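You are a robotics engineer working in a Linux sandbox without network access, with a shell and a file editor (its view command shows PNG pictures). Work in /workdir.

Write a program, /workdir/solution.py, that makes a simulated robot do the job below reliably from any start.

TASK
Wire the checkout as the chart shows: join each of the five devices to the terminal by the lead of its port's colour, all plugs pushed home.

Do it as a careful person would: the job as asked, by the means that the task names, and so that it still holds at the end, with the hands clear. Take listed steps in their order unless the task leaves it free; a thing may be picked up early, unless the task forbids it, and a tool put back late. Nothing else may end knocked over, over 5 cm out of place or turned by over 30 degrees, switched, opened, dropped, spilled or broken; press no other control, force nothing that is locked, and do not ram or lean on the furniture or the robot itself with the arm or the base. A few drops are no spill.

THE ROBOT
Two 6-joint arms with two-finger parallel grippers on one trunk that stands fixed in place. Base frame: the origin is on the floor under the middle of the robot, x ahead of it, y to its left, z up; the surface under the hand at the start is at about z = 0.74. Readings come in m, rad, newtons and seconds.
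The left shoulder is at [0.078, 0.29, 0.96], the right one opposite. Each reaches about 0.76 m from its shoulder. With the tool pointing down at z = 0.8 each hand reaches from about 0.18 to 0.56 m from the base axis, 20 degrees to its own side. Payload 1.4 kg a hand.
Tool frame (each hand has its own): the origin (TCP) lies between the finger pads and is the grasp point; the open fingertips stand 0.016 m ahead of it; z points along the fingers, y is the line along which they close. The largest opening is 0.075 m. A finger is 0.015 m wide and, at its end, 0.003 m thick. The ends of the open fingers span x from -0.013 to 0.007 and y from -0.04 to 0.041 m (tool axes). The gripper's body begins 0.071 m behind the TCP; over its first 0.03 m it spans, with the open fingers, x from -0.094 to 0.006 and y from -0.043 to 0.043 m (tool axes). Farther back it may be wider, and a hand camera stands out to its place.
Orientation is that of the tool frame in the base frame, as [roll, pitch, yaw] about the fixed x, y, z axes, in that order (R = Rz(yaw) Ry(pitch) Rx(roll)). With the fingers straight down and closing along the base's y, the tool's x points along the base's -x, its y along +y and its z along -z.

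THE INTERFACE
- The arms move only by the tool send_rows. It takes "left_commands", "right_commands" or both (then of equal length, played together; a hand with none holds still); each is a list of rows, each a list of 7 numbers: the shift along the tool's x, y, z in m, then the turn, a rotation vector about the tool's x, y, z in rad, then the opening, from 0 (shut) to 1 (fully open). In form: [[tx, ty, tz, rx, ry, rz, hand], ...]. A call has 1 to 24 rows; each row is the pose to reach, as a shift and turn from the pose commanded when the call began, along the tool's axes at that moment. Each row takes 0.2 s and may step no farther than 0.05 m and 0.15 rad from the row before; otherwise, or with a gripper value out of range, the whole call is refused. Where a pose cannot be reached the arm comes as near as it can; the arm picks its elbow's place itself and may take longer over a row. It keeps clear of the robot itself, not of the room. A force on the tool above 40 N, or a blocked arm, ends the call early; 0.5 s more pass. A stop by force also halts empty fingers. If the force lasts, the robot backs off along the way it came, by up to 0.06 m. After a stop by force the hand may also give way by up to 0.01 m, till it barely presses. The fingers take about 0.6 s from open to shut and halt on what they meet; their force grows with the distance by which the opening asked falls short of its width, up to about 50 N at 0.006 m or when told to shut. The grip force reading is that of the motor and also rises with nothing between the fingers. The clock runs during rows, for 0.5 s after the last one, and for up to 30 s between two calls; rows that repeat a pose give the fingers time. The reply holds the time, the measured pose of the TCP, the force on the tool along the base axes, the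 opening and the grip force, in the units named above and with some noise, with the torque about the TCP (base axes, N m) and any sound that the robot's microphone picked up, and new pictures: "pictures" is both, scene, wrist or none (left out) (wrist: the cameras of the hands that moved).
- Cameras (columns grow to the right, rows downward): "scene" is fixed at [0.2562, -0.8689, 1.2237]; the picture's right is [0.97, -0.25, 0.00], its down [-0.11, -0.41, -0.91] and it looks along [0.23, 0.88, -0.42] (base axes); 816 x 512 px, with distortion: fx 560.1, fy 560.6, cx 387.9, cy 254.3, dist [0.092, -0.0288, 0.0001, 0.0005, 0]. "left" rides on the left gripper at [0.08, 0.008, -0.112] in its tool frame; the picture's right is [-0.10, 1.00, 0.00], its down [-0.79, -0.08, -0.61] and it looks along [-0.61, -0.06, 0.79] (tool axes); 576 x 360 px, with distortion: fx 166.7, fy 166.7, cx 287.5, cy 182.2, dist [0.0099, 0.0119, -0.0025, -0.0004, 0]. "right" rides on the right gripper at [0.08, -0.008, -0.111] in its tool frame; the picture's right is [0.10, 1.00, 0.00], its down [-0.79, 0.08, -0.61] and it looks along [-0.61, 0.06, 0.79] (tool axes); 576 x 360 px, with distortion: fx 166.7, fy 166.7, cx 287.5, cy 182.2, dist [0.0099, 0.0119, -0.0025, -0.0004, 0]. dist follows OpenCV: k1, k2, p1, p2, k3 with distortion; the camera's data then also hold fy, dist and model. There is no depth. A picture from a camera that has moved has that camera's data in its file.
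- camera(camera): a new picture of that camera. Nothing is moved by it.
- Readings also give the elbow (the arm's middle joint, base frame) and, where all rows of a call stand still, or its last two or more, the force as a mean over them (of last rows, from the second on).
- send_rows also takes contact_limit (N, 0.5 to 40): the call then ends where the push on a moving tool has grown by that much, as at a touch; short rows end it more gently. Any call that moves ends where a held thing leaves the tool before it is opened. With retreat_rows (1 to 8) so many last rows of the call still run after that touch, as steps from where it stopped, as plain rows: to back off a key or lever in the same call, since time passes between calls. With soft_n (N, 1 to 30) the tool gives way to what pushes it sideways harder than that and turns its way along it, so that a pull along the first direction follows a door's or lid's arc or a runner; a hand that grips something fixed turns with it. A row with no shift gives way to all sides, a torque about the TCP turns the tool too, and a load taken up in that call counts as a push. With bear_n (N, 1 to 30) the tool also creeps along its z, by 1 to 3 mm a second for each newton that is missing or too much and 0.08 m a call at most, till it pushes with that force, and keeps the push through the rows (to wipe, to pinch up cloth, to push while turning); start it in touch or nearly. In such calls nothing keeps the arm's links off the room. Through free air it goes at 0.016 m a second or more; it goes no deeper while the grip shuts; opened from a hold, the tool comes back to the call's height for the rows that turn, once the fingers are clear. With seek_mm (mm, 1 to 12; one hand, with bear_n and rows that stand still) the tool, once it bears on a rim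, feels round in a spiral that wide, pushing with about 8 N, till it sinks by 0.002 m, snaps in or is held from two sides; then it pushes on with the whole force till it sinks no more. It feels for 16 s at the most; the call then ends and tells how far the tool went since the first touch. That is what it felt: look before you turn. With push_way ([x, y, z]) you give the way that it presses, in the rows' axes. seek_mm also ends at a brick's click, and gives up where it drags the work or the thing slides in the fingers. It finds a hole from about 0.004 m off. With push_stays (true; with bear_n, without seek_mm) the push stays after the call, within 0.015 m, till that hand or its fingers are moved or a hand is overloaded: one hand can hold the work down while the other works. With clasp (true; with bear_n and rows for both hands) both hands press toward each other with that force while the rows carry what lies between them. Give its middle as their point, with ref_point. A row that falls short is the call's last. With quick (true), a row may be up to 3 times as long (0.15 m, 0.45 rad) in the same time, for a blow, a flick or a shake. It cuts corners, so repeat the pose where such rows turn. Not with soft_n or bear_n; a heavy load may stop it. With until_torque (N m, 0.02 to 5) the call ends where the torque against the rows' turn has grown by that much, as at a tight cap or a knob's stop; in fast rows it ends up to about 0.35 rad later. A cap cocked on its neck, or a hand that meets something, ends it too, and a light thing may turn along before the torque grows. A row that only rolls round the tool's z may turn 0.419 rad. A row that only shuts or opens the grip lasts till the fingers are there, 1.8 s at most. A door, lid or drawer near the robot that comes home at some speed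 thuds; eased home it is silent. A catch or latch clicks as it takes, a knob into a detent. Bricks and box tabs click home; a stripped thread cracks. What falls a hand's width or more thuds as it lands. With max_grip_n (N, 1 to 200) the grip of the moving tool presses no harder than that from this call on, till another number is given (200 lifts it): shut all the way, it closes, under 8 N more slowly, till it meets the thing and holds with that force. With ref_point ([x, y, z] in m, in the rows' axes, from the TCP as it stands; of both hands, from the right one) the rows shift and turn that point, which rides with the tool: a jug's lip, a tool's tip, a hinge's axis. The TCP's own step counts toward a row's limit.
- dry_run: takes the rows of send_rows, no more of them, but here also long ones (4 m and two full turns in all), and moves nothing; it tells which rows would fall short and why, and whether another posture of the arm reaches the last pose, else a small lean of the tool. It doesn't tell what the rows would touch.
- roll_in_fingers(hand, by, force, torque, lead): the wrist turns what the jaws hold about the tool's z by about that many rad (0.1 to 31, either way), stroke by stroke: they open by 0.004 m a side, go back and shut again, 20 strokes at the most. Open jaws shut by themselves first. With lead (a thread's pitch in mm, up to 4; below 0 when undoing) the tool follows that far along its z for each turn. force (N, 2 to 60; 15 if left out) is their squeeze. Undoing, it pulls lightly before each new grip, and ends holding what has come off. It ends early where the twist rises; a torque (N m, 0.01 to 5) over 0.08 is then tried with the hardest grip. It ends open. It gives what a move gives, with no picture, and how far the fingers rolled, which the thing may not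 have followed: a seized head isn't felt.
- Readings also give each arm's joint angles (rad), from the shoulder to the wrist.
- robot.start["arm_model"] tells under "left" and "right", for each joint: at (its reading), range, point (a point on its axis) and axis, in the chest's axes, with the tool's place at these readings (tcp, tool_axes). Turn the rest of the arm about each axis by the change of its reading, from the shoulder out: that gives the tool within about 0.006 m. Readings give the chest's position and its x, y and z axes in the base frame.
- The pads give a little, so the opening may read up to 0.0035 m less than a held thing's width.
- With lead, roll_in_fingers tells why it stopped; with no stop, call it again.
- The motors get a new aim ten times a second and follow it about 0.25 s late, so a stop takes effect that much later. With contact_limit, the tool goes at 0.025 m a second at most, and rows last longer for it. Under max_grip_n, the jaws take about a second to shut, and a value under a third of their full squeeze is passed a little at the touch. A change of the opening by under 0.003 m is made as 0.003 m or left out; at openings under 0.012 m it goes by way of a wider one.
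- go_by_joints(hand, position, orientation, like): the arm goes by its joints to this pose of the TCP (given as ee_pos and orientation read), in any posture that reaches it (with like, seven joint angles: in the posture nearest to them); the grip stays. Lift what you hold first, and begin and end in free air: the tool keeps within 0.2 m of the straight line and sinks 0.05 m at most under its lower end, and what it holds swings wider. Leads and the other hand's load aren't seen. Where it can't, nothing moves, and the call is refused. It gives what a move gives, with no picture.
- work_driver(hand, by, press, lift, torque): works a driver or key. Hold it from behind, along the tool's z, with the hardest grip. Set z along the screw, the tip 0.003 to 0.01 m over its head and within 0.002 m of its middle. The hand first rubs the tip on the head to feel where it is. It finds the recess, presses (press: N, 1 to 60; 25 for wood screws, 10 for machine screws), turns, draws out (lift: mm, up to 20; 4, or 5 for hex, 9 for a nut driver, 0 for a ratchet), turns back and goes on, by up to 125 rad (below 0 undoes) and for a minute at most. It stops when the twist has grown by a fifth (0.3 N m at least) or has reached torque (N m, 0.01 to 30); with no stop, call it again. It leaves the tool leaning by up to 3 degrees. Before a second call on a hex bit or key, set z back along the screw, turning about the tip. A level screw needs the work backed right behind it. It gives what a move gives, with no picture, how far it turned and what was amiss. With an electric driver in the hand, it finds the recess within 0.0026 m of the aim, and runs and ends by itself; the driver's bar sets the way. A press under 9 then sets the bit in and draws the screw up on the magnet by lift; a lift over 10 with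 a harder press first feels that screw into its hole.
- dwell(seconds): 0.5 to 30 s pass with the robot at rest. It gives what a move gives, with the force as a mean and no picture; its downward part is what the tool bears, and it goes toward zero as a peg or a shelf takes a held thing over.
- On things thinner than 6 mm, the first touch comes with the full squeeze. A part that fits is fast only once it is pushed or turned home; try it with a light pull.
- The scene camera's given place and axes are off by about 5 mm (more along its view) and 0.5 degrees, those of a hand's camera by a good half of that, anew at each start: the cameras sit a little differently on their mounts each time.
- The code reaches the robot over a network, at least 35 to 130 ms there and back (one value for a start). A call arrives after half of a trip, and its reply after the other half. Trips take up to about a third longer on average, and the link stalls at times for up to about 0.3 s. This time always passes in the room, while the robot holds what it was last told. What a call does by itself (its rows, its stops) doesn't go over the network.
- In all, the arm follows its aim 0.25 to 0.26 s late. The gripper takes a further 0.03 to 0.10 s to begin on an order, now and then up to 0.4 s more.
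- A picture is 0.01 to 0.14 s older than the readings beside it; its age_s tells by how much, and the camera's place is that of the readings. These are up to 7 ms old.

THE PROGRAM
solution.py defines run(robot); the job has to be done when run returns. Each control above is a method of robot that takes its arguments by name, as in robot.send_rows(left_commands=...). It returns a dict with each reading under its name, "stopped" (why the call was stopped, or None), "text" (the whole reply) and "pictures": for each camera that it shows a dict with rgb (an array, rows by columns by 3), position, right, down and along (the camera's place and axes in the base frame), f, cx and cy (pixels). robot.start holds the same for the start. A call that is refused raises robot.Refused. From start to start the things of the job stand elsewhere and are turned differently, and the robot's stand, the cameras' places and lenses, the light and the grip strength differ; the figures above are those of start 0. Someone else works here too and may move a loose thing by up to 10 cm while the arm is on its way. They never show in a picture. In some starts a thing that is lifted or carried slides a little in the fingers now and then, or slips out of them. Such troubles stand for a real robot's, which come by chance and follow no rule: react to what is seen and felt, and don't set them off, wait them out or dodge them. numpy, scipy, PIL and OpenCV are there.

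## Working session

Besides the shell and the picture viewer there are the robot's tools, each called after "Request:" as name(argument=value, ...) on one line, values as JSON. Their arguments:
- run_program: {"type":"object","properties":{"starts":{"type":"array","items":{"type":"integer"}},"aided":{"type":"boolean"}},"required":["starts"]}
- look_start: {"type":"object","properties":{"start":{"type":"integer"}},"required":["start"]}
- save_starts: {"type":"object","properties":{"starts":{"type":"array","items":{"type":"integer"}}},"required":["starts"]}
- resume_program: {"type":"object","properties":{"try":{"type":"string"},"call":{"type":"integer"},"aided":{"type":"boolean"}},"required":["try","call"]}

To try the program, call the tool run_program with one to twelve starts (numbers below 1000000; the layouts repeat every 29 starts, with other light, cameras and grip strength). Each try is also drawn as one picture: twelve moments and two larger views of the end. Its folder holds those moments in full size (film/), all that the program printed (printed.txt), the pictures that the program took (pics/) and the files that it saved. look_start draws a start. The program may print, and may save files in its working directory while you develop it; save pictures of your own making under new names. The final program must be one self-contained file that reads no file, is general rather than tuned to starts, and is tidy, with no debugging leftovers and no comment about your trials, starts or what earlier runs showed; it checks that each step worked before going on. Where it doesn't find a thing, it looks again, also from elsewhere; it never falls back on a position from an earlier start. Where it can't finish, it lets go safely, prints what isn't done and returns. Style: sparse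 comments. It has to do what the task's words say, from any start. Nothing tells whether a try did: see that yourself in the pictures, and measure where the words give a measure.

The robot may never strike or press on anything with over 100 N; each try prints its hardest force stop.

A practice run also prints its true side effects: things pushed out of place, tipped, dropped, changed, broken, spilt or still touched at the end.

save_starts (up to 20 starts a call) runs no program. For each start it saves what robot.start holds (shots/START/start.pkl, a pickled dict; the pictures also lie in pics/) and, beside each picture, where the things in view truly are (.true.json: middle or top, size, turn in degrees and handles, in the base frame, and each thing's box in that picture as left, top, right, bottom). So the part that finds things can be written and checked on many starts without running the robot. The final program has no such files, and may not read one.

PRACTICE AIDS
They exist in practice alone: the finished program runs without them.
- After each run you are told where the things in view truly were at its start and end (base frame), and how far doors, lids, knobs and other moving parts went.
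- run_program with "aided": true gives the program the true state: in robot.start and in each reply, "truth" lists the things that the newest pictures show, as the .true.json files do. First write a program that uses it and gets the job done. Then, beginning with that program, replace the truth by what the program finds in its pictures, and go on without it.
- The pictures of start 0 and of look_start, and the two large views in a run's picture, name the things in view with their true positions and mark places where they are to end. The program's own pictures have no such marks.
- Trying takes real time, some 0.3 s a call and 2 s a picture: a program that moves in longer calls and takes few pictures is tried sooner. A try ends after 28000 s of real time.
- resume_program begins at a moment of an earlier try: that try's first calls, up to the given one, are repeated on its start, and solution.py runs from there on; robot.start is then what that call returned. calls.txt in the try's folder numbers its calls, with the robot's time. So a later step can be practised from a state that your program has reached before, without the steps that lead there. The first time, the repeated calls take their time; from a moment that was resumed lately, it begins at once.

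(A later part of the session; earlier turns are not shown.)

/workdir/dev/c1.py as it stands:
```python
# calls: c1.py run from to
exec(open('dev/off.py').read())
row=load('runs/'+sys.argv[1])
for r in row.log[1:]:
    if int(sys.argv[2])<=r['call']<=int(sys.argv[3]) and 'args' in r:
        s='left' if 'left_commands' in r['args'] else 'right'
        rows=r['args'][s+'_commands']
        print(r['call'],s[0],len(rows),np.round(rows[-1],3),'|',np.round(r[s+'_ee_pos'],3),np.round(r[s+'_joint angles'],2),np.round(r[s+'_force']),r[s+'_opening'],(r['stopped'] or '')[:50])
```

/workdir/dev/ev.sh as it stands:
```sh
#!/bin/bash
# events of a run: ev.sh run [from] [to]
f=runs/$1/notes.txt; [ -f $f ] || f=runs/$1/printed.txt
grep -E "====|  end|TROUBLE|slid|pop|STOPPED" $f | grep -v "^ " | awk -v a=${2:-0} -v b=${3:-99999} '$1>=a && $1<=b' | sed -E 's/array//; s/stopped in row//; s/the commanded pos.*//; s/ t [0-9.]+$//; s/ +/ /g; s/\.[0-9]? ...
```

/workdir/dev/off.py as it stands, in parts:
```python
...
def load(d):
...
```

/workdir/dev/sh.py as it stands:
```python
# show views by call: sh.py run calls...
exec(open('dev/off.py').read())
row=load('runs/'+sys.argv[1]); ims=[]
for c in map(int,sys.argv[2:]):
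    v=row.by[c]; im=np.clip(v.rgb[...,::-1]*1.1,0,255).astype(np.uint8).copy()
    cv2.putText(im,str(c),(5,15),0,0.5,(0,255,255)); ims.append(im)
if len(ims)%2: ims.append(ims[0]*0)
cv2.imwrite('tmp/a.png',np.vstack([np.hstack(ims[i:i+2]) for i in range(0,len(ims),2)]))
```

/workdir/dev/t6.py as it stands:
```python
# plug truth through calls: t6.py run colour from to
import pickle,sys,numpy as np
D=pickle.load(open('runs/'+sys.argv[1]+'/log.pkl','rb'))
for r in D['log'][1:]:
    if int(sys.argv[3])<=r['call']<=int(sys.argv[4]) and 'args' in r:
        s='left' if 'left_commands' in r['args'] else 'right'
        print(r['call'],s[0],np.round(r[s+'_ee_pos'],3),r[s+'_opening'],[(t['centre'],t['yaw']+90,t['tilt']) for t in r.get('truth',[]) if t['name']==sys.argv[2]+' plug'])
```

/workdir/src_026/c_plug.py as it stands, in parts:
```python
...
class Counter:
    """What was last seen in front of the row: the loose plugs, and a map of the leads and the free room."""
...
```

View /workdir/tmp/a.png

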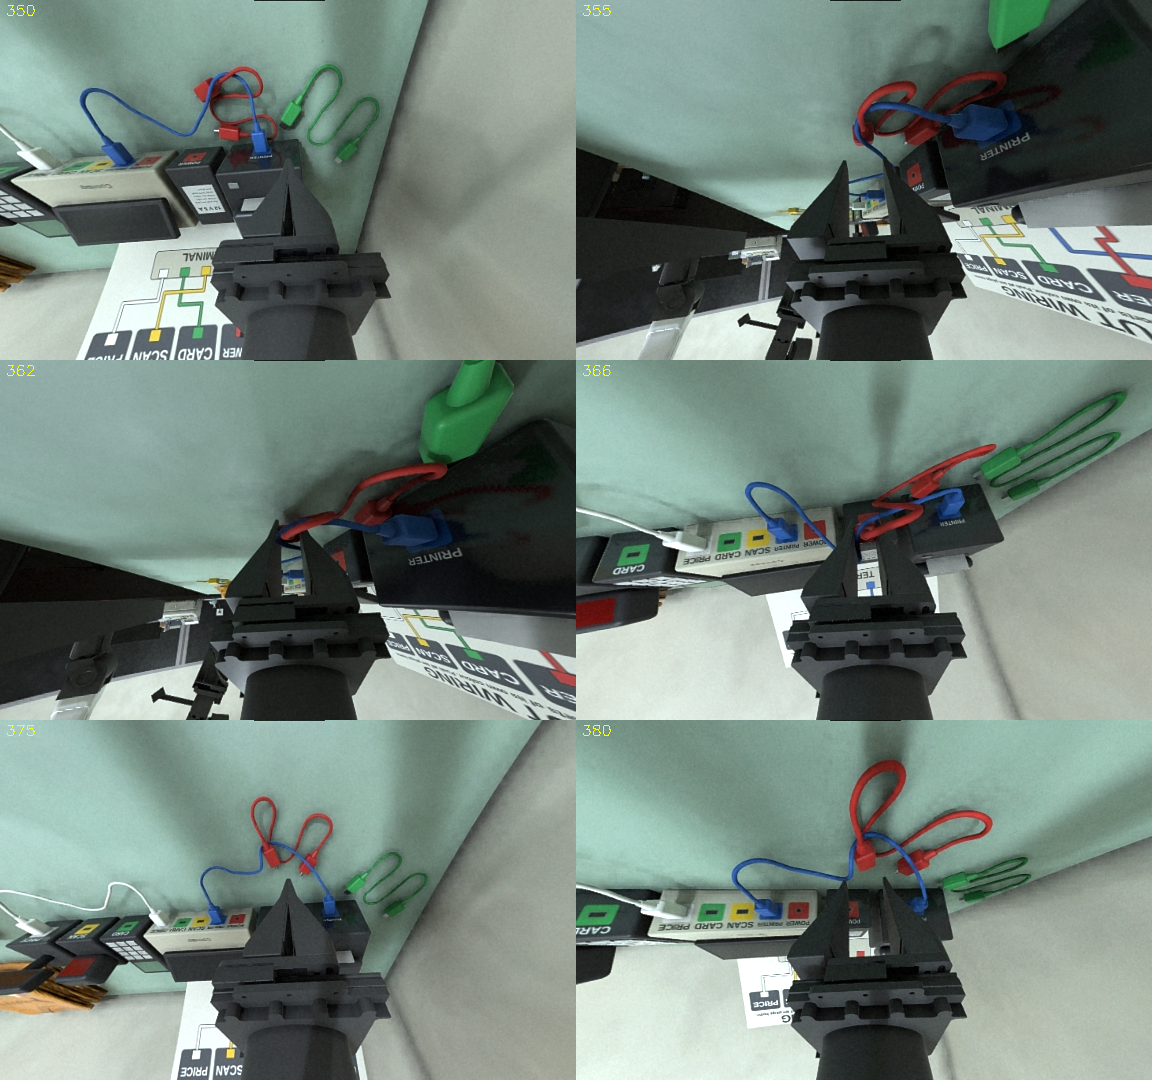

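```bash
cd /workdir; for r in 026_start15 026_start17; do echo $r; dev/ev.sh $r | grep -v " end " ; done; cat > dev/l2.py <<'E'
# force during the descent before each shut
import pickle,sys,glob,numpy as np,re
for d in sorted(glob.glob(sys.argv[1])):
    D=pickle.load(open(d+'/log.pkl','rb')); by={r['call']:r for r in D['log'][1:] if 'args' in r}
    low=None; out=[]
    for l in open(d+'/notes.txt'):
        w=l.split()
        if len(w)>1 and w[1]=='low': low=int(w[0])
        if len(w)>1 and w[1]=='shut' and low:
            n=int(w[0]); s='left' if 'left_commands' in by[n]['args'] else 'right'
            f=[by[i][s+'_force'][2] for i in range(low,n-1)]
            out.append('%.0f/%.0f'%(f[0],max(f))); low=None
    print(d,' '.join(out))
E
python3 dev/l2.py 'runs/02[46]_*'
```

```text
026_start15
42 shift red [38 29] -4 left 0 -> (([20, 144 ]), 0)
69 wire blue [192 66] -1 left 0 -> 244.3
128 wire blue [132 71] -32 left 0 -> 35.7
167 shift red [-49 80] 45 right 0 -> (([68, 80 ]), 0)
200 wire white [-124 119] 35 right 0 -> -305.4
243 wire white [-134 155 ] 27 right 0 -> -72.2
278 wire red [71 60] 25 left 0 -> 71.5
296 slid moved [4 0 1] [0 12 -0] tip [3 -0 -3] score 0.68 from tcp [13 -0 -9] pitch -11.9
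366 STOPPED 10 (left hand): the arm was blocked; 
380 TROUBLE the red plug did not go in
383 wire red [69 143] 1 left 0 -> 71.6
434 STOPPED 10 (left hand): the arm was blocked; 
451 STOPPED 11 (left hand): the arm was blocked; 
474 wire red [194 95] 46 left 0 -> 142.8
511 wire yellow [-208 197] 18 right 0 -> -0.4
576 shift yellow [-125 142 ] -75 left 0 -> (([-123, 144 ]), 0)
604 wire yellow [-121 122 ] -72 right 0 -> -225.3
640 wire green [105 187] -15 right 0 -> -145.2
682 wire green [-54 165] 95 right 0 -> -36.1
735 wire green [-36 17 ] 0 right 0 -> -36.3
026_start17
49 shift red [-75 103 ] -17 right 0 -> (([-75, 160 ]), 0)
81 wire white [-233 45] -5 right 0 -> -307.2
90 TROUBLE the white plug is not where it was seen
98 shift red [27 73 ] -21 left 0 -> (([36, 160 ]), 0)
130 wire white [-232 46 ] -7 right 0 -> -306.9
171 wire white [-195 65] 22 right 0 -> -73.8
208 shift green [241 53] -2 left 0 -> (([292, 112 ]), 0)
240 wire blue [177 72] -26 left 0 -> 242.2
280 wire blue [131 95] -50 left 0 -> 33.8
318 shift yellow [-232 199] 16 right 0 -> (([-139, 160 ]), 0)
348 wire yellow [-138 161] 0 right 0 -> -2.5
385 wire yellow [-150 112] -29 right 0 -> -227.6
420 wire red [36 159] -2 left 0 -> 140.6
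463 wire red [30 121] -66 left 0 -> 69.7
501 shift green [286 111 ] -12 left 0 -> (([-27, 112 ]), 0)
519 STOPPED 3 (left hand): the force on the tool passed its limit a
522 TROUBLE the left arm fell short
524 shift green [348 196] -20 left 0 -> (([-27, 160 ]), 0)
552 wire green [-23 172] 3 right 0 -> -147.9
592 wire green [-51 167] 96 right 0 -> -39.0
runs/024_start10 2/2 2/4 3/4 3/4 3/4 2/4 2/3 3/5 3/4 2/4 2/3 3/4 2/3
runs/024_start11 1/3 2/3 2/3 2/2 3/4 2/3 3/4 3/3 2/3 3/3 2/2 2/3 2/4 1/3 2/3 2/2 1/3 2/3 3/4 2/3 2/3
runs/024_start12 1/3 2/3 2/3 3/4 2/4 2/3 3/4 2/3 2/2 3/3 3/5 2/4 2/3 2/3
runs/024_start13 2/3 2/4 2/3 2/3 2/4 2/3 3/3 2/3 2/3 3/3 2/4 2/3 3/3 1/8 1/2 1/3 2/4 1/4 2/3 3/3 1/3
runs/024_start14 1/4 2/2 2/3 2/4 2/3 2/4 2/3 2/3 2/2 2/3 3/3 2/3 3/3 0/3 2/3
runs/024_start24 2/3 1/2 1/4 2/3
runs/024_start6 2/3 2/3 3/4 2/3 3/3 3/3 3/4 2/4 3/3 4/5 1/2 2/3 2/4 1/3 3/4
runs/024_start7 2/3 2/3 -0/2 4/4 2/3
runs/024_start8 2/3 3/3 2/3 2/3 2/2 2/5 2/3 2/3 2/3 1/3 3/4 2/3 3/4 3/3 4/4 4/4 4/4 2/4 4/4 3/4 3/4 3/5 3/4 2/4 3/4 4/4 3/3 2/4 2/3 2/4 2/3 3/3 2/2
runs/024_start9 3/3 4/4 4/4 2/3 3/3 3/4 2/3 3/4 2/3 2/3 2/4 2/3 2/4 0/3 2/3 2/3 2/3 2/3 4/7 3/4 3/5 3/4
runs/026_start15 2/2 3/3 2/4 2/3 2/3 3/4 2/3 2/4 1/3 2/4 2/2 2/3 2/3 2/3
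runs/026_start16 2/3 2/3 2/3 3/3 2/3 2/4 2/4 2/4 4/4 3/3 2/2 1/3 3/3 2/3
runs/026_start17 2/3 2/4 2/4 2/4 3/4 3/3 2/3 2/4 3/3 3/3 2/3 2/3 2/5 4/4 3/3 2/4
```

```bash
cd /workdir; awk '$1>=278 && $1<=474' runs/026_start15/notes.txt | grep -E "lean|end|slid|check|hold|shut|low|STOP|heard" | cut -c1-170; python3 dev/sh.py 026_start15 284 291 296 397
```

```text
285 low [0.4675 0.0726 0.7491] 26.6 0.74
292 shut [-0.1 -0.5  1. ] 0.017 lift 0.003
292 hold moved [-1.8 -0.4 -0. ] [ 0.   0.  -0.2] tip [-1.8 -0.5 -0. ] score 0.58 from tcp [  7.5  -0.4 -14.2] pitch -0.0
296 check moved [ 0.  -0.   0.2] [ 0. -0. -0.] tip [ 0.  -0.   0.2] score 0.45 from tcp [  7.5  -0.5 -14. ] pitch 0.2
296 slid moved [4.  0.2 1.7] [ 0.6 12.2 -0.5] tip [ 3.4 -0.  -3.6] score 0.68 from tcp [13.8 -0.3 -9.8] pitch -11.9
311   lean [ 0.9 -0.1 -0.7] [ 0.1  1.3 -0.2] 6 [501.  71. 776.] -90.0 75
312   lean [ 0.9 -0.1 -0.8] [ 0.1  1.3 -0.1] 12 [501.  71. 776.] -90.0 75
313   lean [ 1.1 -0.  -1. ] [ 0.1  1.3 -0.2] 22 [501.  71. 775.] -90.0 75
314   end [ 0.2  0.1 -1.5] [ 0.1  1.5 -0.2] [501.  72. 775.] -90.0 75
328   lean [2.7 0.3 3.8] [ 0.   0.8 -0.2] 6 [502.  72. 780.] -90.0 76
329   lean [2.8 0.3 3.6] [-0.   0.8 -0.1] 12 [503.  72. 780.] -90.0 76
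330   lean [3.4 0.5 3.6] [-0.1  1.  -0.1] 22 [503.  72. 780.] -90.0 76
331   end [2.6 0.6 3.5] [ 0.   1.1 -0. ] [503.  72. 780.] -90.0 75
346   lean [ 0.8  0.4 -3.5] [ 0.   1.5 -0.2] 6 [501.  72. 773.] -90.0 75
347   lean [ 0.8  0.5 -4. ] [-0.   1.4 -0.1] 12 [501.  72. 773.] -90.0 75
348   lean [ 0.8  0.4 -4.2] [-0.1  1.3 -0.2] 22 [501.  72. 773.] -90.0 75
349   end [ 0.3  0.4 -4.8] [-0.   1.5 -0.3] [501.  72. 773.] -90.0 75
362   lean [1.7 0.6 0.8] [ 0.5  1.4 -0.2] 6 [501.  72. 778.] -90.0 75
363   lean [2.2 0.5 1.4] [ 0.4  1.2 -0.1] 12 [502.  72. 778.] -90.0 75
364   lean [3.9 0.1 3.5] [ 0.3  0.9 -0.1] 22 [503.  72. 780.] -90.0 75
365   lean [4.2 0.2 3.8] [ 0.2  1.  -0.2] 24 [503.  72. 780.] -90.0 75
366   STOPPED stopped in row 10 (left hand): the arm was blocked; the commanded pose
366   lean [-0.9  2.8  3.2] [ 0.1  2.8 -0.1] 27 [499.  74. 781.] -90.0 73
367   end [0.4 2.7 3.4] [ 0.   2.4 -0.1] [501.  75. 781.] -89.0 73
388 low [0.3834 0.0712 0.7491] -0.7 0.77
395 shut [ 0.  -1.   1.2] 0.0172 lift 0.0
395 hold moved [-0.3 -0.8  0. ] [ 0.   0.  -0.2] tip [-0.3 -0.9 -0. ] score 0.69 from tcp [  8.7  -0.8 -11.4] pitch -0.0
398 check moved [-0.1 -0.1 -0.1] [0. 0. 0.] tip [-0.1 -0.1 -0.1] score 0.62 from tcp [  8.6  -0.8 -11.4] pitch 1.5
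414   lean [ 3.6 -0.1  2.1] [ 0.2  1.2 -0.2] 6 [502.  71. 778.] -89.0 80
415   lean [ 3.6 -0.3  2.3] [ 0.2  1.3 -0.2] 12 [502.  71. 778.] -89.0 80
416   lean [ 4.1 -0.5  2.3] [ 0.2  1.3 -0.3] 22 [503.  71. 778.] -89.0 80
417   end [ 2.  -0.2  2.3] [ 0.4  1.9 -0.5] [501.  72. 779.] -90.0 79
430   lean [ 2.6 -0.9  3. ] [ 0.1  1.2 -0.2] 6 [501.  72. 778.] -89.0 80
431   lean [ 3.8 -1.   3.3] [ 0.   1.1 -0. ] 12 [502.  71. 778.] -89.0 80
432   lean [ 4.3 -0.9  3.2] [ 0.1  1.2 -0.1] 22 [503.  71. 778.] -89.0 80
433   lean [ 4.2 -0.6  2.8] [ 0.1  1.3 -0.1] 24 [503.  71. 778.] -89.0 80
434   STOPPED stopped in row 10 (left hand): the arm was blocked; the commanded pose
434   lean [-0.5  1.3  1.6] [ 0.1  3.  -0.3] 27 [498.  73. 778.] -90.0 78
435   end [0.6 1.5 1.8] [ 0.   2.8 -0.1] [500.  75. 778.] -89.0 78
447   lean [ 3.2 -1.   1.5] [-0.1  1.  -0.3] 6 [502.  72. 777.] -90.0 83
448   lean [ 4.4 -1.1  1.5] [-0.1  0.9 -0.3] 12 [503.  72. 777.] -90.0 83
449   lean [ 5.5 -0.8  1.1] [-0.1  0.9 -0.3] 22 [504.  72. 777.] -90.0 83
450   lean [ 5.5 -0.8  1.1] [-0.1  1.  -0.2] 24 [504.  72. 777.] -90.0 83
451   STOPPED stopped in row 11 (left hand): the arm was blocked; the commanded pose
451   lean [ 5.7 -0.4  0.9] [-0.5  1.5 -0.3] 27 [505.  72. 777.] -90.0 82
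452   end [ 5.8 -0.5  0.8] [-0.5  1.4 -0.3] [505.  72. 777.] -90.0 82
464   lean [ 2.7 -0.5  0.6] [-0.1  1.1 -0. ] 6 [501.  72. 776.] -89.0 85
465   lean [ 3.7 -0.6  0.9] [-0.1  0.9 -0. ] 12 [502.  72. 776.] -89.0 86
466   lean [ 5.7 -0.5  0.7] [-0.5  0.8  0. ] 22 [504.  72. 776.] -89.0 86
467   lean [ 6.9 -0.6  0.7] [-0.4  0.7 -0.1] 24 [505.  72. 776.] -90.0 86
468    ['heard: snap']
468   lean [10.5 -0.9  0.6] [-0.3  0.6 -0. ] 27 [509.  72. 776.] -89.0 86
469   end [ 9.8 -0.9  0.1] [-0.2  0.8 -0.1] [509.  72. 776.] -89.0 86Traceback (most recent call last):
  File "/workdir/dev/sh.py", line 5, in <module>
    v=row.by[c]; im=np.clip(v.rgb[...,::-1]*1.1,0,255).astype(np.uint8).copy()
      ~~~~~~^^^
KeyError: 284
```

```bash
cd /workdir; awk '$1>=81 && $1<=92' runs/026_start17/notes.txt | cut -c1-170; python3 dev/c1.py 026_start17 508 522 | cut -c1-170; awk '$1>=501 && $1<=524' runs/026_start17/notes.txt | cut -c1-170
```

```text
81 look left 8 [ 0.  -0.1 -0.3 -0.2  0.9  2.5]
81 plugs r:(28 74 -23),(-82 159 -33) b:(178 72 -27),(81 120 -26) g:(350 49 -4),(242 53 -2) y:(-234 199 15),(-338 171 16) w:(-125 36 -5),(-233 46 -5)
81 ==== wire white [-233.    45.6] -5 right 0.6  -> -307.2 t 118.5
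85 look right 13 [-0.6 -0.2  0.4  0.4 -1.7  1.2]
87 look right 12 [-0.6 -0.2  0.1 -0.1 -2.1  1.7]
87 low [ 0.471  -0.2278  0.7491] -5.1 0.09
87 trouble the white plug is not where it was seen
90 TROUBLE the white plug is not where it was seen
92 look right 13 [ 0.1  0.  -0.1 -0.3 -0.1 -0. ]
92 plugs r:(28 73 -22),(-79 158 -35) b:(178 72 -27),(81 120 -26) g:(350 49 -4),(242 53 -2) y:(-337 171 16),(-232 199 14) w:
508 l 1 [ 0.003 -0.     0.006  0.002 -0.001  0.008  0.427] | [0.405 0.289 0.782] [ 0.02  0.3   0.    2.51 -0.31  1.51 -0.16] [0. 1. 3.] 0.032 
509 l 1 [ 0.003 -0.     0.004  0.003 -0.002  0.005  0.427] | [0.405 0.29  0.777] [ 0.02  0.32  0.    2.51 -0.34  1.51 -0.16] [ 3. -0.  1.] 0.032 
510 l 1 [ 0.003 -0.     0.003 -0.     0.002  0.001  0.427] | [0.404 0.29  0.772] [ 0.02  0.34  0.    2.51 -0.36  1.51 -0.16] [-1. -2.  5.] 0.032 
511 l 1 [ 0.001 -0.     0.002 -0.    -0.004 -0.     0.427] | [0.404 0.29  0.769] [ 0.02  0.35  0.    2.51 -0.37  1.51 -0.16] [-1.  0.  3.] 0.032 
512 l 3 [-0.001  0.002 -0.001 -0.003  0.003 -0.008  0.   ] | [0.405 0.291 0.77 ] [ 0.02  0.35  0.    2.52 -0.38  1.51 -0.17] [-0.  0.  1.] 0.0168 
513 l 1 [0. 0. 0. 0. 0. 0. 0.] | [0.405 0.291 0.77 ] [ 0.02  0.35  0.    2.52 -0.38  1.51 -0.17] [ 1. -1.  1.] 0.0168 
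514 l 3 [-0.03   0.002 -0.041  0.    -0.    -0.     0.   ] | [0.399 0.291 0.815] [ 0.02  0.16  0.    2.48 -0.12  1.51 -0.17] [-1.  0. -4.] 0.0168 
515 l 5 [ 0.042 -0.082 -0.044 -0.085 -0.026 -0.167  0.   ] | [0.332 0.22  0.826] [ 0.38 -0.08  0.    2.69 -0.1   1.81  0.29] [ 4. -0. -3.] 0.0168 
516 l 13 [ 0.01  -0.258 -0.009  0.027  0.011 -0.009  0.   ] | [0.319 0.087 0.823] [0.84 0.18 0.   2.4  0.07 2.04 0.71] [-3.  6.  0.] 0.0168 
517 l 3 [-0.003  0.125  0.    -0.002 -0.007  0.001  0.   ] | [0.323 0.208 0.823] [ 0.44 -0.08  0.    2.7  -0.09  1.84  0.35] [ 3. -3. -2.] 0.0168 
518 l 3 [-0.001  0.116  0.004 -0.049  0.028  0.013  0.   ] | [0.328 0.324 0.821] [-0.08 -0.13  0.    2.75 -0.12  1.57 -0.08] [ 5. -0. -2.] 0.0168 
519 l 3 [-0.003  0.121  0.005 -0.012 -0.002 -0.002  0.   ] | [0.333 0.4   0.824] [-0.41 -0.04  0.    2.65 -0.08  1.38 -0.36] [ 0. -0. -0.] 0.0168 stopped in row 3 (left h
520 l 3 [0.   0.   0.   0.   0.   0.   0.36] | [0.333 0.4   0.824] [-0.41 -0.04  0.    2.65 -0.08  1.38 -0.36] [1. 0. 1.] 0.0269 
521 l 4 [-0.018  0.002 -0.024 -0.    -0.     0.     0.36 ] | [0.33  0.399 0.849] [-0.41 -0.14  0.    2.6   0.08  1.38 -0.36] [-0. -0. -2.] 0.0269 
522 l 2 [-0.029  0.003 -0.036 -0.003 -0.01   0.003  0.36 ] | [0.332 0.4   0.895] [-0.41 -0.26  0.    2.48  0.3   1.38 -0.36] [-1. -1. -3.] 0.0269 
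501 ==== shift green [286.9 111. ] -12 left 0.6  -> (array([-27.7, 112. ]), 0) t 625.6
504 look left 2 [-0.1 -0.2 -0.5 -0.5 -0.3 -0. ]
506 look left 2 [-0.1 -0.2 -0.6 -0.6 -0.1  1.7]
506 low [0.4012 0.2885 0.7491] -9.6 0.83
513 look left 3 [-0.4 -0.2 -0.6 -0.5  0.8  1.1]
513 shut [-0.   0.6  0.9] 0.0168 lift 0.003
513 hold moved [ 0.2  0.6 -0. ] [ 0.   0.  -0.3] tip [ 0.2  0.5 -0. ] score 0.85 from tcp [  9.4   0.7 -14.1] pitch -0.0
513 route [[0.287, 0.111, -0.175], [0.224, 0.19, 0.007], [-0.028, 0.19, 0.007], [-0.028, 0.112, 0.007]]
517 trouble the left arm fell short
517 route [[0.211, 0.191, 0.012], [0.212, 0.16, 0.007]]
519   STOPPED stopped in row 3 (left hand): the force on the tool passed its limit a
522 TROUBLE the left arm fell short
524 look left 0 [0. 0. 0. 0. 0. 0.]
524 plugs r: b: g:(389 140 -57),(349 197 -20) y: w:
524 ==== shift green [348.7 196.6] -20 left 0.6  -> (array([-27.7, 160. ]), 0) t 653.9
```

```bash
cd /workdir; python3 - <<'E'
import pickle,glob
D=pickle.load(open('runs/026_start17/log.pkl','rb'))
for r in D['log'][1:]:
    if r['call'] in (516,517): print(r['call'],r['stopped'],'\n',r['text'][:1500]); print(r.keys())
D=pickle.load(open('runs/026_start16/log.pkl','rb'))
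for r in D['log'][1:]:
    if r['call'] in (369,370): print(r['call'],r['stopped'],'\n',r['text'][:500])
import collections,re
C=collections.Counter()
for d in glob.glob('runs/02[2-6]_*'):
    try: D=pickle.load(open(d+'/log.pkl','rb'))
    except Exception: continue
    for r in D['log'][1:]:
        if 'text' in r:
            for l in r['text'].split('\n'):
                if not re.match(r'(t|left_|right_|chest)',l): C[re.sub(r'[-0-9.]+','#',l)[:260]]+=1
for k,v in C.most_common(30): print(v,k)
E
```

```text
516 None 
 t: 643.5
left_ee_pos: [0.3188, 0.087, 0.8233]
left_orientation: [-3.128, 0.67, 3.138]
left_force: [-3.2, 6.0, 0.4]
left_wrist_torque: [-0.07, 0.01, -0.09]
left_opening: 0.0168
left_gripper_force: 55.8
left_joint angles: [0.836, 0.175, 0.0, 2.398, 0.07, 2.037, 0.707]
left_elbow: [0.1039, 0.251, 1.2201]
left hand out of reach, approached as far as the arm can: row 7 (row 7: the arm would meet the robot's body; short by 0.004 m and 0.0 rad)
right_ee_pos: [0.3382, -0.3411, 0.9782]
right_orientation: [-3.138, 0.401, 3.094]
right_force: [0.7, 0.2, -0.1]
right_wrist_torque: [-0.04, -0.05, -0.03]
right_opening: 0.0269
right_gripper_force: 0.1
right_joint angles: [-0.154, -0.168, 0.0, 1.993, 0.916, 1.532, -0.098]
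right_elbow: [0.0362, -0.2958, 1.2199]
left joints allow a turn about the tool's z of: [2.967, -1.222]
chest position: [-0.0001, -0.0, 0.9601]
chest axes: [[1.0, 0.0, 0.0], [0.0, 1.0, 0.0], [0.0, 0.0, 1.0]]
dict_keys(['stopped', 'text', 't', 'left_ee_pos', 'left_orientation', 'left_force', 'left_wrist_torque', 'left_opening', 'left_gripper_force', 'left_joint angles', 'left_elbow', 'left hand out of reach, approached as far as the arm can', 'right_ee_pos', 'right_orientation', 'right_force', 'right_wrist_torque', 'right_opening', 'right_gripper_force', 'right_joint angles', 'right_elbow', "left joints allow a turn about the tool's z of", 'chest position', 'chest axes', 'truth', 'pictures', 'call', 'args'])
517 None 
 t: 644.7
left_ee_pos: [0.3233, 0.2085, 0.8227]
left_orientation: [3.136, 0.665, 3.135]
left_force: [3.1, -3.4, -2.1]
left_wrist_torque: [0.01, 0.06, 0.07]
left_opening: 0.0168
left_gripper_force: 56.3
left_joint angles: [0.44, -0.082, 0.0, 2.698, -0.093, 1.838, 0.349]
left_elbow: [0.0591, 0.3009, 1.223]
right_ee_pos: [0.3382, -0.3409, 0.9782]
right_orientation: [-3.138, 0.401, 3.094]
right_force: [1.0, 0.3, -0.1]
right_wrist_torque: [0.0, 0.0, -0.07]
right_opening: 0.0269
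right_gripper_force: 0.1
right_joint angles: [-0.154, -0.168, 0.0, 1.993, 0.916, 1.532, -0.098]
right_elbow: [0.0362, -0.2958, 1.2199]
left joints allow a turn about the tool's z of: [2.618, -1.745]
chest position: [-0.0001, -0.0, 0.9601]
chest axes: [[1.0, 0.0, 0.0], [0.0, 1.0, 0.0], [0.0, 0.0, 1.0]]
dict_keys(['stopped', 'text', 't', 'left_ee_pos', 'left_orientation', 'left_force', 'left_wrist_torque', 'left_opening', 'left_gripper_force', 'left_joint angles', 'left_elbow', 'right_ee_pos', 'right_orientation', 'right_force', 'right_wrist_torque', 'right_opening', 'right_gripper_force', 'right_joint angles', 'right_elbow', "left joints allow a turn about the tool's z of", 'chest position', 'chest axes', 'truth', 'pictures', 'call', 'args'])
369 None 
 t: 452.2
left_ee_pos: [0.376, 0.1782, 0.7984]
left_orientation: [-3.112, 0.798, -3.03]
left_force: [3.4, 5.6, 3.2]
left_wrist_torque: [0.24, -0.11, -0.01]
left_opening: 0.0171
left_gripper_force: 59.5
left_joint angles: [0.508, 0.23, 0.0, 2.601, -0.4, 1.972, 0.456]
left_elbow: [0.1302, 0.261, 1.2171]
right_ee_pos: [0.3414, -0.3391, 0.9805]
right_orientation: [3.131, 0.415, -3.115]
right_force: [0.0, -0.3, -0.9]
right_wrist_torque: [-0.03, 0.05, -0.03]
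right_opening: 0.0269
right_gripper_force: 0
370 None 
 t: 453.2
left_ee_pos: [0.3785, 0.1823, 0.8002]
left_orientation: [-3.131, 0.813, -3.025]
left_force: [1.5, 2.5, -1.1]
left_wrist_torque: [0.02, -0.03, -0.07]
left_opening: 0.0171
left_gripper_force: 60.2
left_joint angles: [0.506, 0.23, 0.0, 2.601, -0.403, 2.0, 0.456]
left_elbow: [0.1302, 0.261, 1.2171]
right_ee_pos: [0.3414, -0.3391, 0.9805]
right_orientation: [3.131, 0.415, -3.115]
right_force: [-0.7, -0.6, -0.8]
right_wrist_torque: [0.0, 0.0, 0.01]
right_opening: 0.0269
right_gripper_force: 0
7769 right joints allow a turn about the tool's z of: [#, #]
7328 left joints allow a turn about the tool's z of: [#, #]
4927 stops so far: #
923 stops so far: #, the hardest at # N
180 heard: snap
58 stopped in row # (right hand): the arm was blocked; the commanded pose is now the measured one
18 stopped in row # (left hand): the arm was blocked; the commanded pose is now the measured one
13 heard: pop
4 left hand out of reach, approached as far as the arm can: row # (row #: the arm would meet the robot's body; short by # m and # rad)
4 stopped in row # (left hand): the force on the tool passed its limit at # N (the readings are from after the stop); the commanded pose is now the measured one
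2 left hand out of reach, approached as far as the arm can: row # (row #: the arm can't take that pose from this posture; short by # m and # rad)
1 left hand out of reach, approached as far as the arm can: row # (row #: joint # at its end (# is at the shoulder); short by # m and # rad)
1 right hand out of reach, approached as far as the arm can: row # (row #: the arm would meet the robot's body; short by # m and # rad)
1 stopped in row # (right hand): the force on the tool passed its limit at # N (the readings are from after the stop); the commanded pose is now the measured one
```

```bash
cd /workdir; cat > dev/r1.py <<'E'
import pickle,glob,sys,numpy as np
from scipy.spatial.transform import Rotation as Ro
np.set_printoptions(precision=3,suppress=True,linewidth=170)
for d in sorted(glob.glob(sys.argv[1])):
    try: D=pickle.load(open(d+'/log.pkl','rb'))
    except Exception: continue
    for r in D['log'][1:]:
        for k in r:
            if 'out of reach' in k:
                s=k.split()[0]; R=Ro.from_euler('xyz',r[s+'_orientation']).as_matrix(); p=np.array(r[s+'_ee_pos'])
                print(d[5:],r['call'],s,len(r['args'][s+'_commands']),r[k][:95],'p',p,'cam',p+R@[0.08,0,-0.112],np.array(r[s+'_joint angles']))
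E
python3 dev/r1.py 'runs/02[2-6]_*'; cat dev/x4.py dev/x5.py | head -70; cat runs/025_start7/printed.txt | cut -c1-200 | head -60
```

```text
024_start24 29 left 15 row 11 (row 11: the arm would meet the robot's body; short by 0.025 m and 0.035 rad) p [0.231 0.346 0.874] cam [0.152 0.281 0.967] [-0.279 -0.328  0.     2.508  0.768  1.66   0.4  ]
024_start24 34 left 4 row 3 (row 3: the arm can't take that pose from this posture; short by 0.01 m and 0.017 rad) p [0.506 0.021 0.872] cam [ 0.416 -0.044  0.953] [0.576 1.236 0.    0.295 1.485 1.862 1.187]
024_start24 35 left 6 row 1 (row 1: the arm can't take that pose from this posture; short by 0.035 m and 0.017 rad) p [0.507 0.02  0.868] cam [ 0.417 -0.045  0.949] [0.578 1.25  0.    0.281 1.487 1.866 1.19 ]
024_start24 36 left 3 row 1 (row 1: joint 4 at its end (1 is at the shoulder); short by 0.043 m and 0.122 rad) p [0.508 0.02  0.868] cam [ 0.417 -0.045  0.949] [0.578 1.248 0.    0.284 1.482 1.868 1.192]
024_start7 232 left 17 row 2 (row 2: the arm would meet the robot's body; short by 0.004 m and 0.0 rad) p [0.102 0.436 0.883] cam [0.029 0.361 0.972] [-1.271 -0.552  0.     2.59   0.876  1.456 -0.452]
024_start8 1084 right 4 row 2 (row 2: the arm would meet the robot's body; short by 0.029 m and 0.0 rad) p [0.318 0.127 0.756] cam [0.188 0.102 0.793] [1.141 0.869 0.    1.583 0.255 2.112 0.833]
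024_start9 777 left 15 row 13 (row 13: the arm would meet the robot's body; short by 0.018 m and 0.0 rad) p [ 0.322 -0.016  0.812] cam [ 0.187 -0.014  0.84 ] [1.049 0.475 0.    2.04  0.192 2.194 0.894]
026_start17 516 left 13 row 7 (row 7: the arm would meet the robot's body; short by 0.004 m and 0.0 rad) p [0.319 0.087 0.823] cam [0.187 0.089 0.861] [0.836 0.175 0.    2.398 0.07  2.037 0.707]
def main(job):
    arm=job.arms[0]; rb=REC.robot; out=[]
    rng=np.random.default_rng(0)
    P,R0=arm.chain(arm.command)[:2]
    while len(out)<450:
        r=rng.uniform(0.12,0.36); a=rng.uniform(-0.7,1.7); z=rng.choice([0.762,0.785,0.81,0.85])
        p=np.r_[(arm.shoulder+r*heading(a))[:2],z]; yaw=a+rng.uniform(-1.3,1.3); tilt=rng.choice([0,0.3,0.45,0.6,0.72])
        R=hand_axes(yaw,tilt); q,miss=arm.solve(p,R)
        if miss>1e-3: continue
        cam=p+R@arm.mount[0]
        d=np.linalg.norm(np.maximum(cam-[0.16,0.39,0.84],0))
        if not 0.005<d<0.075: continue
        up=np.r_[(arm.shoulder+0.36*heading(a))[:2],0.95]
        rows=[[float(x) for x in (*R0.T@(to-P),*R0.T@turn_between(R0,A),0.4)] for to,A in ((up,hand_axes(a,0.3)),(np.r_[up[:2],z],R),(p,R))]
        try: t=rb.dry_run(left_commands=rows); t=t['text'] if isinstance(t,dict) else str(t)
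        except rb.Refused as e: t='REF '+str(e)
        out.append((p,yaw,tilt,q,cam,t))
    pickle.dump(out,open('dry.pkl','wb'))
    for o in out[:6]: print(o[-1][:300])
exec(open('dev/off.py').read())
import re
from scipy.optimize import minimize
D=pickle.load(open('runs/025_start7/dry.pkl','rb')); arm=Arm(Rb(pickle.load(open('runs/025_start7/log.pkl','rb'))['log'][0]),'left')
from collections import Counter as Cn
print(Cn(re.sub(r'[-\d.]+','#',d[-1])[:95] for d in D).most_common(8))
bad=np.array(['row 3' in d[-1] for d in D]); 
P=np.array([d[0] for d in D]); R=np.array([hand_axes(d[1],d[2]) for d in D])
def gap(pt,corner): return np.linalg.norm(np.maximum(P+R@pt-corner,0),axis=1)
cam=arm.mount[0]
for yend in (0.39,0.41,0.43,0.45,0.47,0.49,1):
    g=gap(cam,[0.16,yend,0.84]); print(yend,[(t,int((bad&(g>t)).sum()),int((~bad&(g<t)).sum())) for t in (0.025,0.033,0.04,0.05)])
g=gap(cam,[0.16,0.45,0.84])
for i in np.flatnonzero(bad&(g>0.033))[:25]: print(P[i].round(3),round(D[i][1],2),D[i][2],D[i][3].round(2),D[i][4].round(3),round(g[i],3),re.findall(r'row 3: (.{30}).*?short by ([\d.]+)',D[i][-1]))
print('----')
def box(pt,corner): 
    X=P+R@np.array(pt,float); d=X-corner
    return np.linalg.norm(np.maximum(d,0),axis=1)+np.minimum(d.max(1),0)
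def col(pt): return np.linalg.norm((P+R@np.array(pt,float)-arm.shoulder)[:,:2],axis=1)
best=[]
for yend in (0.41,0.43,0.45):
  c=np.array([0.16,yend,0.84])
  for t1 in (0.03,0.033,0.036):
    for t2 in (0.07,0.08,0.09,0.1,0.11):
      for t3 in (0.03,0.04,0.05,0.06,0.07):
        for zb in (-0.05,-0.08,-0.11):
          for q2 in (2.8,2.9,3.1):
            m=np.minimum.reduce([box(cam,c)-t1,col(cam)-t2,box([-0.035,0,zb],c)-t3,(q2-np.array([d[3][2] for d in D]))/10])
            best.append((3*int((bad&(m>0)).sum())+int((~bad&(m<0)).sum()),int((bad&(m>0)).sum()),yend,t1,t2,t3,zb,q2,m))
best.sort(key=lambda b:b[0])
for b in best[:6]: print(b[:-1])
m=best[0][-1]
for i in np.flatnonzero(bad&(m>0))[:25]: print(P[i].round(3),round(D[i][1],2),D[i][2],D[i][3].round(2),D[i][4].round(3),round(m[i],3),re.findall(r'row 3: .*?short by ([\d.]+)',D[i][-1]))
left hand would fall short: row 3 (row 3: the arm would meet the robot's body; short by 0.042 m and 0.0 rad; no clear posture reaches the last pose from here; it does with the tool turned by [-0.192, 
every row is in reach
left hand would fall short: row 3 (row 3: the arm would meet the robot's body; short by 0.008 m and 0.0 rad; no clear posture reaches the last pose from here; it does with the tool turned by [-0.157, 
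left hand would fall short: row 3 (row 3: the arm would meet the robot's body; short by 0.052 m and 0.0 rad; no clear posture reaches the last pose from here; it does with the tool turned by [-0.227, 
left hand would fall short: row 3 (row 3: the arm would meet the robot's body; short by 0.056 m and 0.0 rad; no clear posture reaches the last pose from here; it does with the tool turned by [-0.419, 
left hand would fall short: row 3 (row 3: the arm would meet the robot's body; short by 0.028 m and 0.0 rad; no clear posture reaches the last pose from here; it does with the tool turned by [-0.262, 
cpu 2.873994019 FILLED 0 {'red': 0, 'blue': 0, 'green': 0, 'yellow': 0, 'white': 0}
```

```bash
cd /workdir; python3 dev/t6.py 026_start15 red 278 300 | cut -c1-150 | awk 'NR%3==1';  python3 dev/t6.py 026_start15 red 376 400 | cut -c1-150 | awk 'NR%2==1'; python3 dev/sh.py 026_start15 278 285 296 388; cat dev/g3.py
```

```text
278 r [ 0.498 -0.073  0.854] 0.0269 [([0.39, 0.15, 0.748], 62.0, 90), ([0.463, 0.07, 0.752], 26.0, 77)]
281 l [0.452 0.072 0.854] 0.032 [([0.39, 0.15, 0.748], 62.0, 90), ([0.463, 0.07, 0.752], 26.0, 77)]
284 l [0.462 0.063 0.796] 0.032 [([0.39, 0.15, 0.748], 62.0, 90), ([0.463, 0.07, 0.752], 26.0, 77)]
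287 l [0.457 0.066 0.777] 0.032 [([0.39, 0.15, 0.748], 62.0, 90), ([0.463, 0.07, 0.752], 26.0, 77)]
290 l [0.457 0.066 0.764] 0.032 [([0.39, 0.15, 0.748], 62.0, 90), ([0.463, 0.07, 0.752], 26.0, 77)]
293 l [0.43  0.048 0.765] 0.017 [([0.394, 0.145, 0.748], 49.0, 90), ([0.438, 0.053, 0.752], 27.0, 78)]
296 l [0.462 0.098 0.82 ] 0.017 [([0.412, 0.203, 0.749], 32.0, 90), ([0.469, 0.096, 0.808], 0.0, 77)]
299 l [0.466 0.07  0.789] 0.017 [([0.414, 0.201, 0.748], 36.0, 90), ([0.473, 0.07, 0.777], 1.0, 76)]
376 l [0.374 0.07  0.768] 0.0168 [([0.405, 0.182, 0.748], -7.0, 90), ([0.381, 0.069, 0.757], 1.0, 79)]
378 l [0.374 0.071 0.765] 0.0269 [([0.405, 0.182, 0.748], -7.0, 90), ([0.38, 0.07, 0.751], 1.0, 80)]
380 l [0.375 0.07  0.835] 0.0269 [([0.405, 0.182, 0.748], -7.0, 90), ([0.38, 0.07, 0.751], 1.0, 80)]
382 l [0.384 0.07  0.89 ] 0.0 [([0.405, 0.182, 0.748], -7.0, 90), ([0.38, 0.07, 0.751], 1.0, 80)]
384 l [0.372 0.071 0.845] 0.032 [([0.405, 0.182, 0.748], -7.0, 90), ([0.38, 0.07, 0.751], 1.0, 80)]
386 l [0.375 0.068 0.838] 0.032 [([0.405, 0.182, 0.748], -7.0, 90), ([0.38, 0.07, 0.751], 1.0, 80)]
388 l [0.372 0.071 0.79 ] 0.032 [([0.405, 0.182, 0.748], -7.0, 90), ([0.38, 0.07, 0.751], 1.0, 80)]
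390 l [0.371 0.071 0.774] 0.032 [([0.405, 0.182, 0.748], -7.0, 90), ([0.38, 0.07, 0.751], 1.0, 80)]
392 l [0.371 0.071 0.762] 0.032 [([0.405, 0.182, 0.748], -7.0, 90), ([0.38, 0.07, 0.751], 1.0, 80)]
394 l [0.373 0.07  0.76 ] 0.0172 [([0.405, 0.182, 0.748], -7.0, 90), ([0.379, 0.069, 0.75], 0.0, 81)]
396 l [0.37  0.071 0.806] 0.0172 [([0.405, 0.182, 0.748], -7.0, 90), ([0.377, 0.071, 0.796], 0.0, 81)]
398 l [0.467 0.102 0.824] 0.0172 [([0.421, 0.195, 0.748], 26.0, 90), ([0.474, 0.101, 0.814], 2.0, 83)]
400 l [0.461 0.074 0.786] 0.0172 [([0.421, 0.195, 0.748], 26.0, 90), ([0.469, 0.075, 0.776], 1.0, 80)]
exec(open('dev/g0.py').read())
L=[(e,v,row,trueplug(row,p)) for e,v,row,p in held('check')]
stats([(p.colour,err(best_fit(v,row,p,np.array([0.02,0.003,0.01,0.02,0.2,0.02]),[(0,0,0),(0,0,0.002),(0,0,-0.002)]),p)) for e,v,row,p in L])Traceback (most recent call last):
  File "/workdir/dev/sh.py", line 5, in <module>
    v=row.by[c]; im=np.clip(v.rgb[...,::-1]*1.1,0,255).astype(np.uint8).copy()
      ~~~~~~^^^
KeyError: 278
```

View /workdir/tmp/a.png

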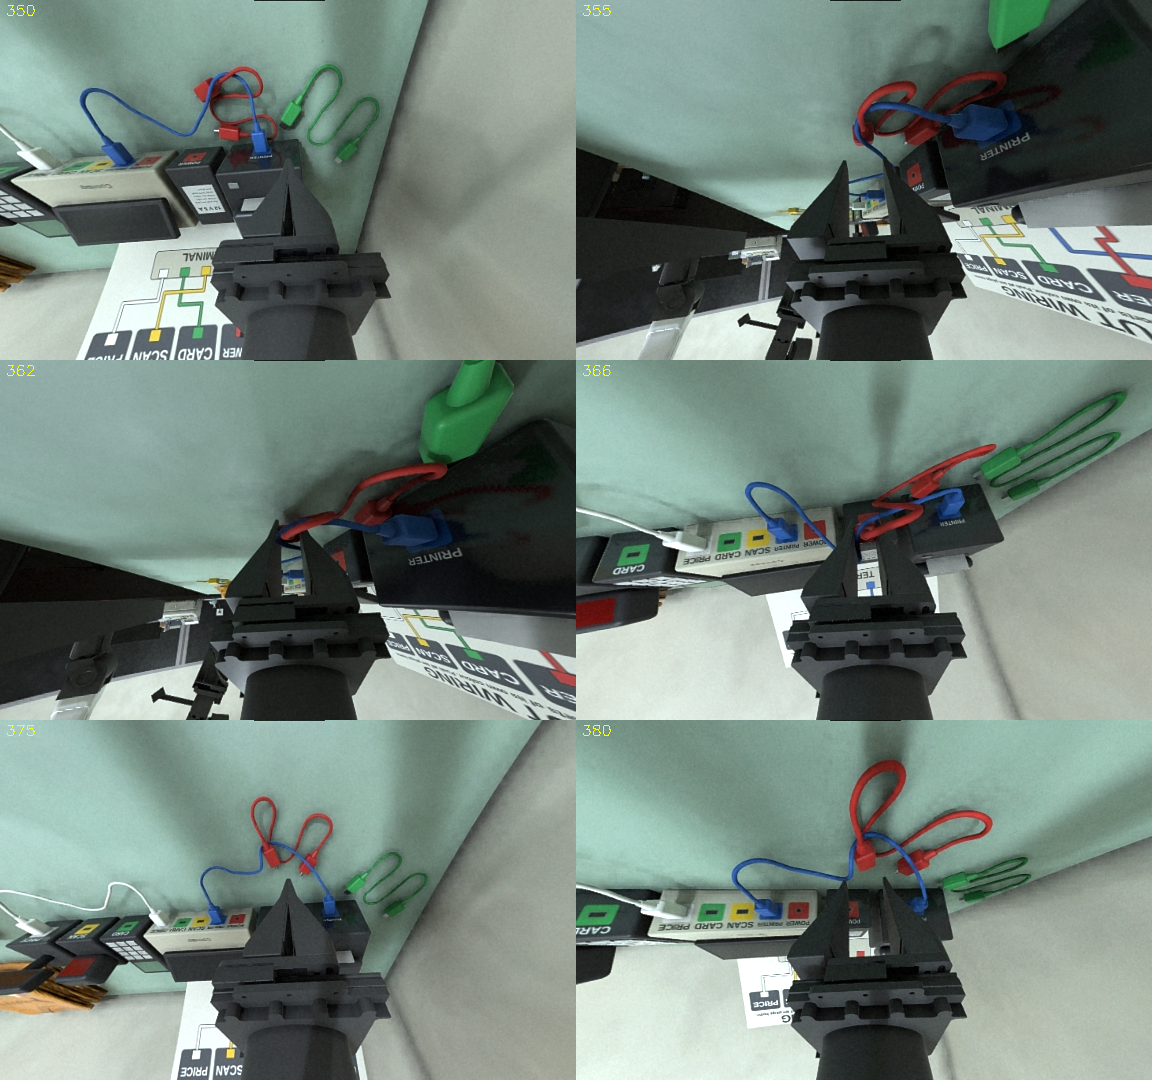

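```bash
cd /workdir; sed -i 's/v=row.by\[c\];/c=min(row.by,key=lambda k:abs(k-c)); v=row.by[c];/' dev/sh.py; python3 dev/sh.py 026_start15 277 296 383 398; cat dev/g0.py
```

```text
exec(open('dev/off.py').read())
class A: pass
def held(tag):
    for e in pickle.load(open('tmp/held.pkl','rb')):
        if e['tag']!=tag: continue
        v=View.__new__(View); v.__dict__.update(e['view']); v.arm=A(); v.arm.side=e['side']; v.rgb=v.rgb.astype(np.float32)/0.7
        row=Row([]); row.yaw,row.distance,row.places=e['row'][:3]; row.ports=[Port(c) for c in e['row'][3]]
        t=e['t']; yaw=np.radians(t['yaw']+90)
        yield e,v,row,Plug(t['name'].split()[0],np.array(t['centre']),turn(yaw*UP)@turn([0,-np.radians(t['tilt']-90),0]))
def crop(v,c,K=8,w=22,im=None):
    M=np.array([[K,0,K*(w-c[0])],[0,K,K*(w-c[1])]])
    return cv2.warpAffine(np.clip(v.rgb[...,::-1]*1.2,0,255).astype(np.uint8) if im is None else im,M,(2*w*K,2*w*K),flags=cv2.INTER_CUBIC),M
def trueplug(row,p):
    mid=np.mean(row.places); y0=min((0,0.05,0.1),key=lambda y:abs(y-0.0283-mid))-0.0283
    face=0.524 if row.distance>0.5 else 0.474
    return Plug(p.colour,row.point(p.middle[1]-y0+mid,face-p.middle[0],p.middle[2]),turn(row.yaw*UP)@p.axes)
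def err(f,p): return np.r_[(f.middle-p.middle)@p.axes*1000,np.degrees(np.arcsin(f.axes[2,0])-np.arcsin(p.axes[2,0])),f.score]
def stats(E):
    for col in COLOURS:
        X=np.array([x for c,x in E if c==col]); m=np.median(X,0)
        print('%6s'%col,len(X),'med',m.round(2),'mad',(1.48*np.median(abs(X-m),0)).round(2),'p90',np.percentile(abs(X-m),90,axis=0).round(1))
```

View /workdir/tmp/a.png

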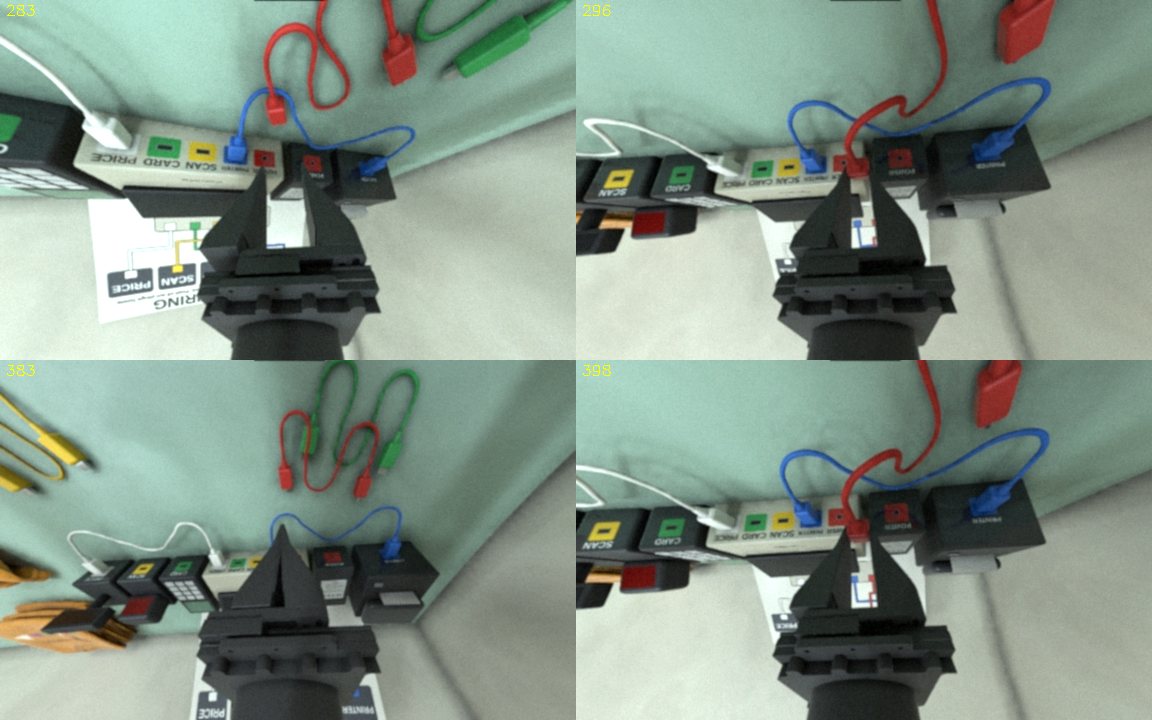

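```bash
cd /workdir; grep -l "held.pkl','wb'" dev/*.py; cat $(grep -l "held.pkl','wb'" dev/*.py)
```

```text
dev/g1.py
# dataset of held-plug views with truth
exec(open('dev/off.py').read())
import re,os
out=[]
for d in sorted(glob.glob('runs/02[2-4]_*')):
    if d.endswith(('start7','start24')): continue
    f=d+'/notes.txt' if os.path.exists(d+'/notes.txt') else d+'/printed.txt'
    calls=[(int(l.split()[0]),l.split()[1]) for l in open(f) if re.match(r'\d+ (check|hold|low) ',l)]
    row=load(d); by={r.get('call'):r for r in row.log[1:]}
    for c,tag in calls:
        v=row.by.get(c)
        if v is None: continue
        T=[t for t in by[c].get('truth',[]) if 'plug' in t['name']]
        if not T: continue
        aim=v.tcp+0.016*v.tool[:,2]-(0.03*UP if tag=='low' else 0)
        t=min(T,key=lambda t:np.linalg.norm(t['centre']-aim))
        if np.linalg.norm(t['centre']-aim)>0.025: continue
        v.rgb=np.clip(v.rgb*0.7+.5,0,255).astype(np.uint8)
        out.append(dict(run=d,call=c,tag=tag,t=t,view={k:x for k,x in v.__dict__.items() if k not in('arm','marks','reply')},side=v.arm.side,marks=len(v.marks),row=(row.yaw,row.distance,row.places,[p.colour for p in row.ports])))
pickle.dump(out,open('tmp/held.pkl','wb')); print(len(out),out[0]['t'])
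```

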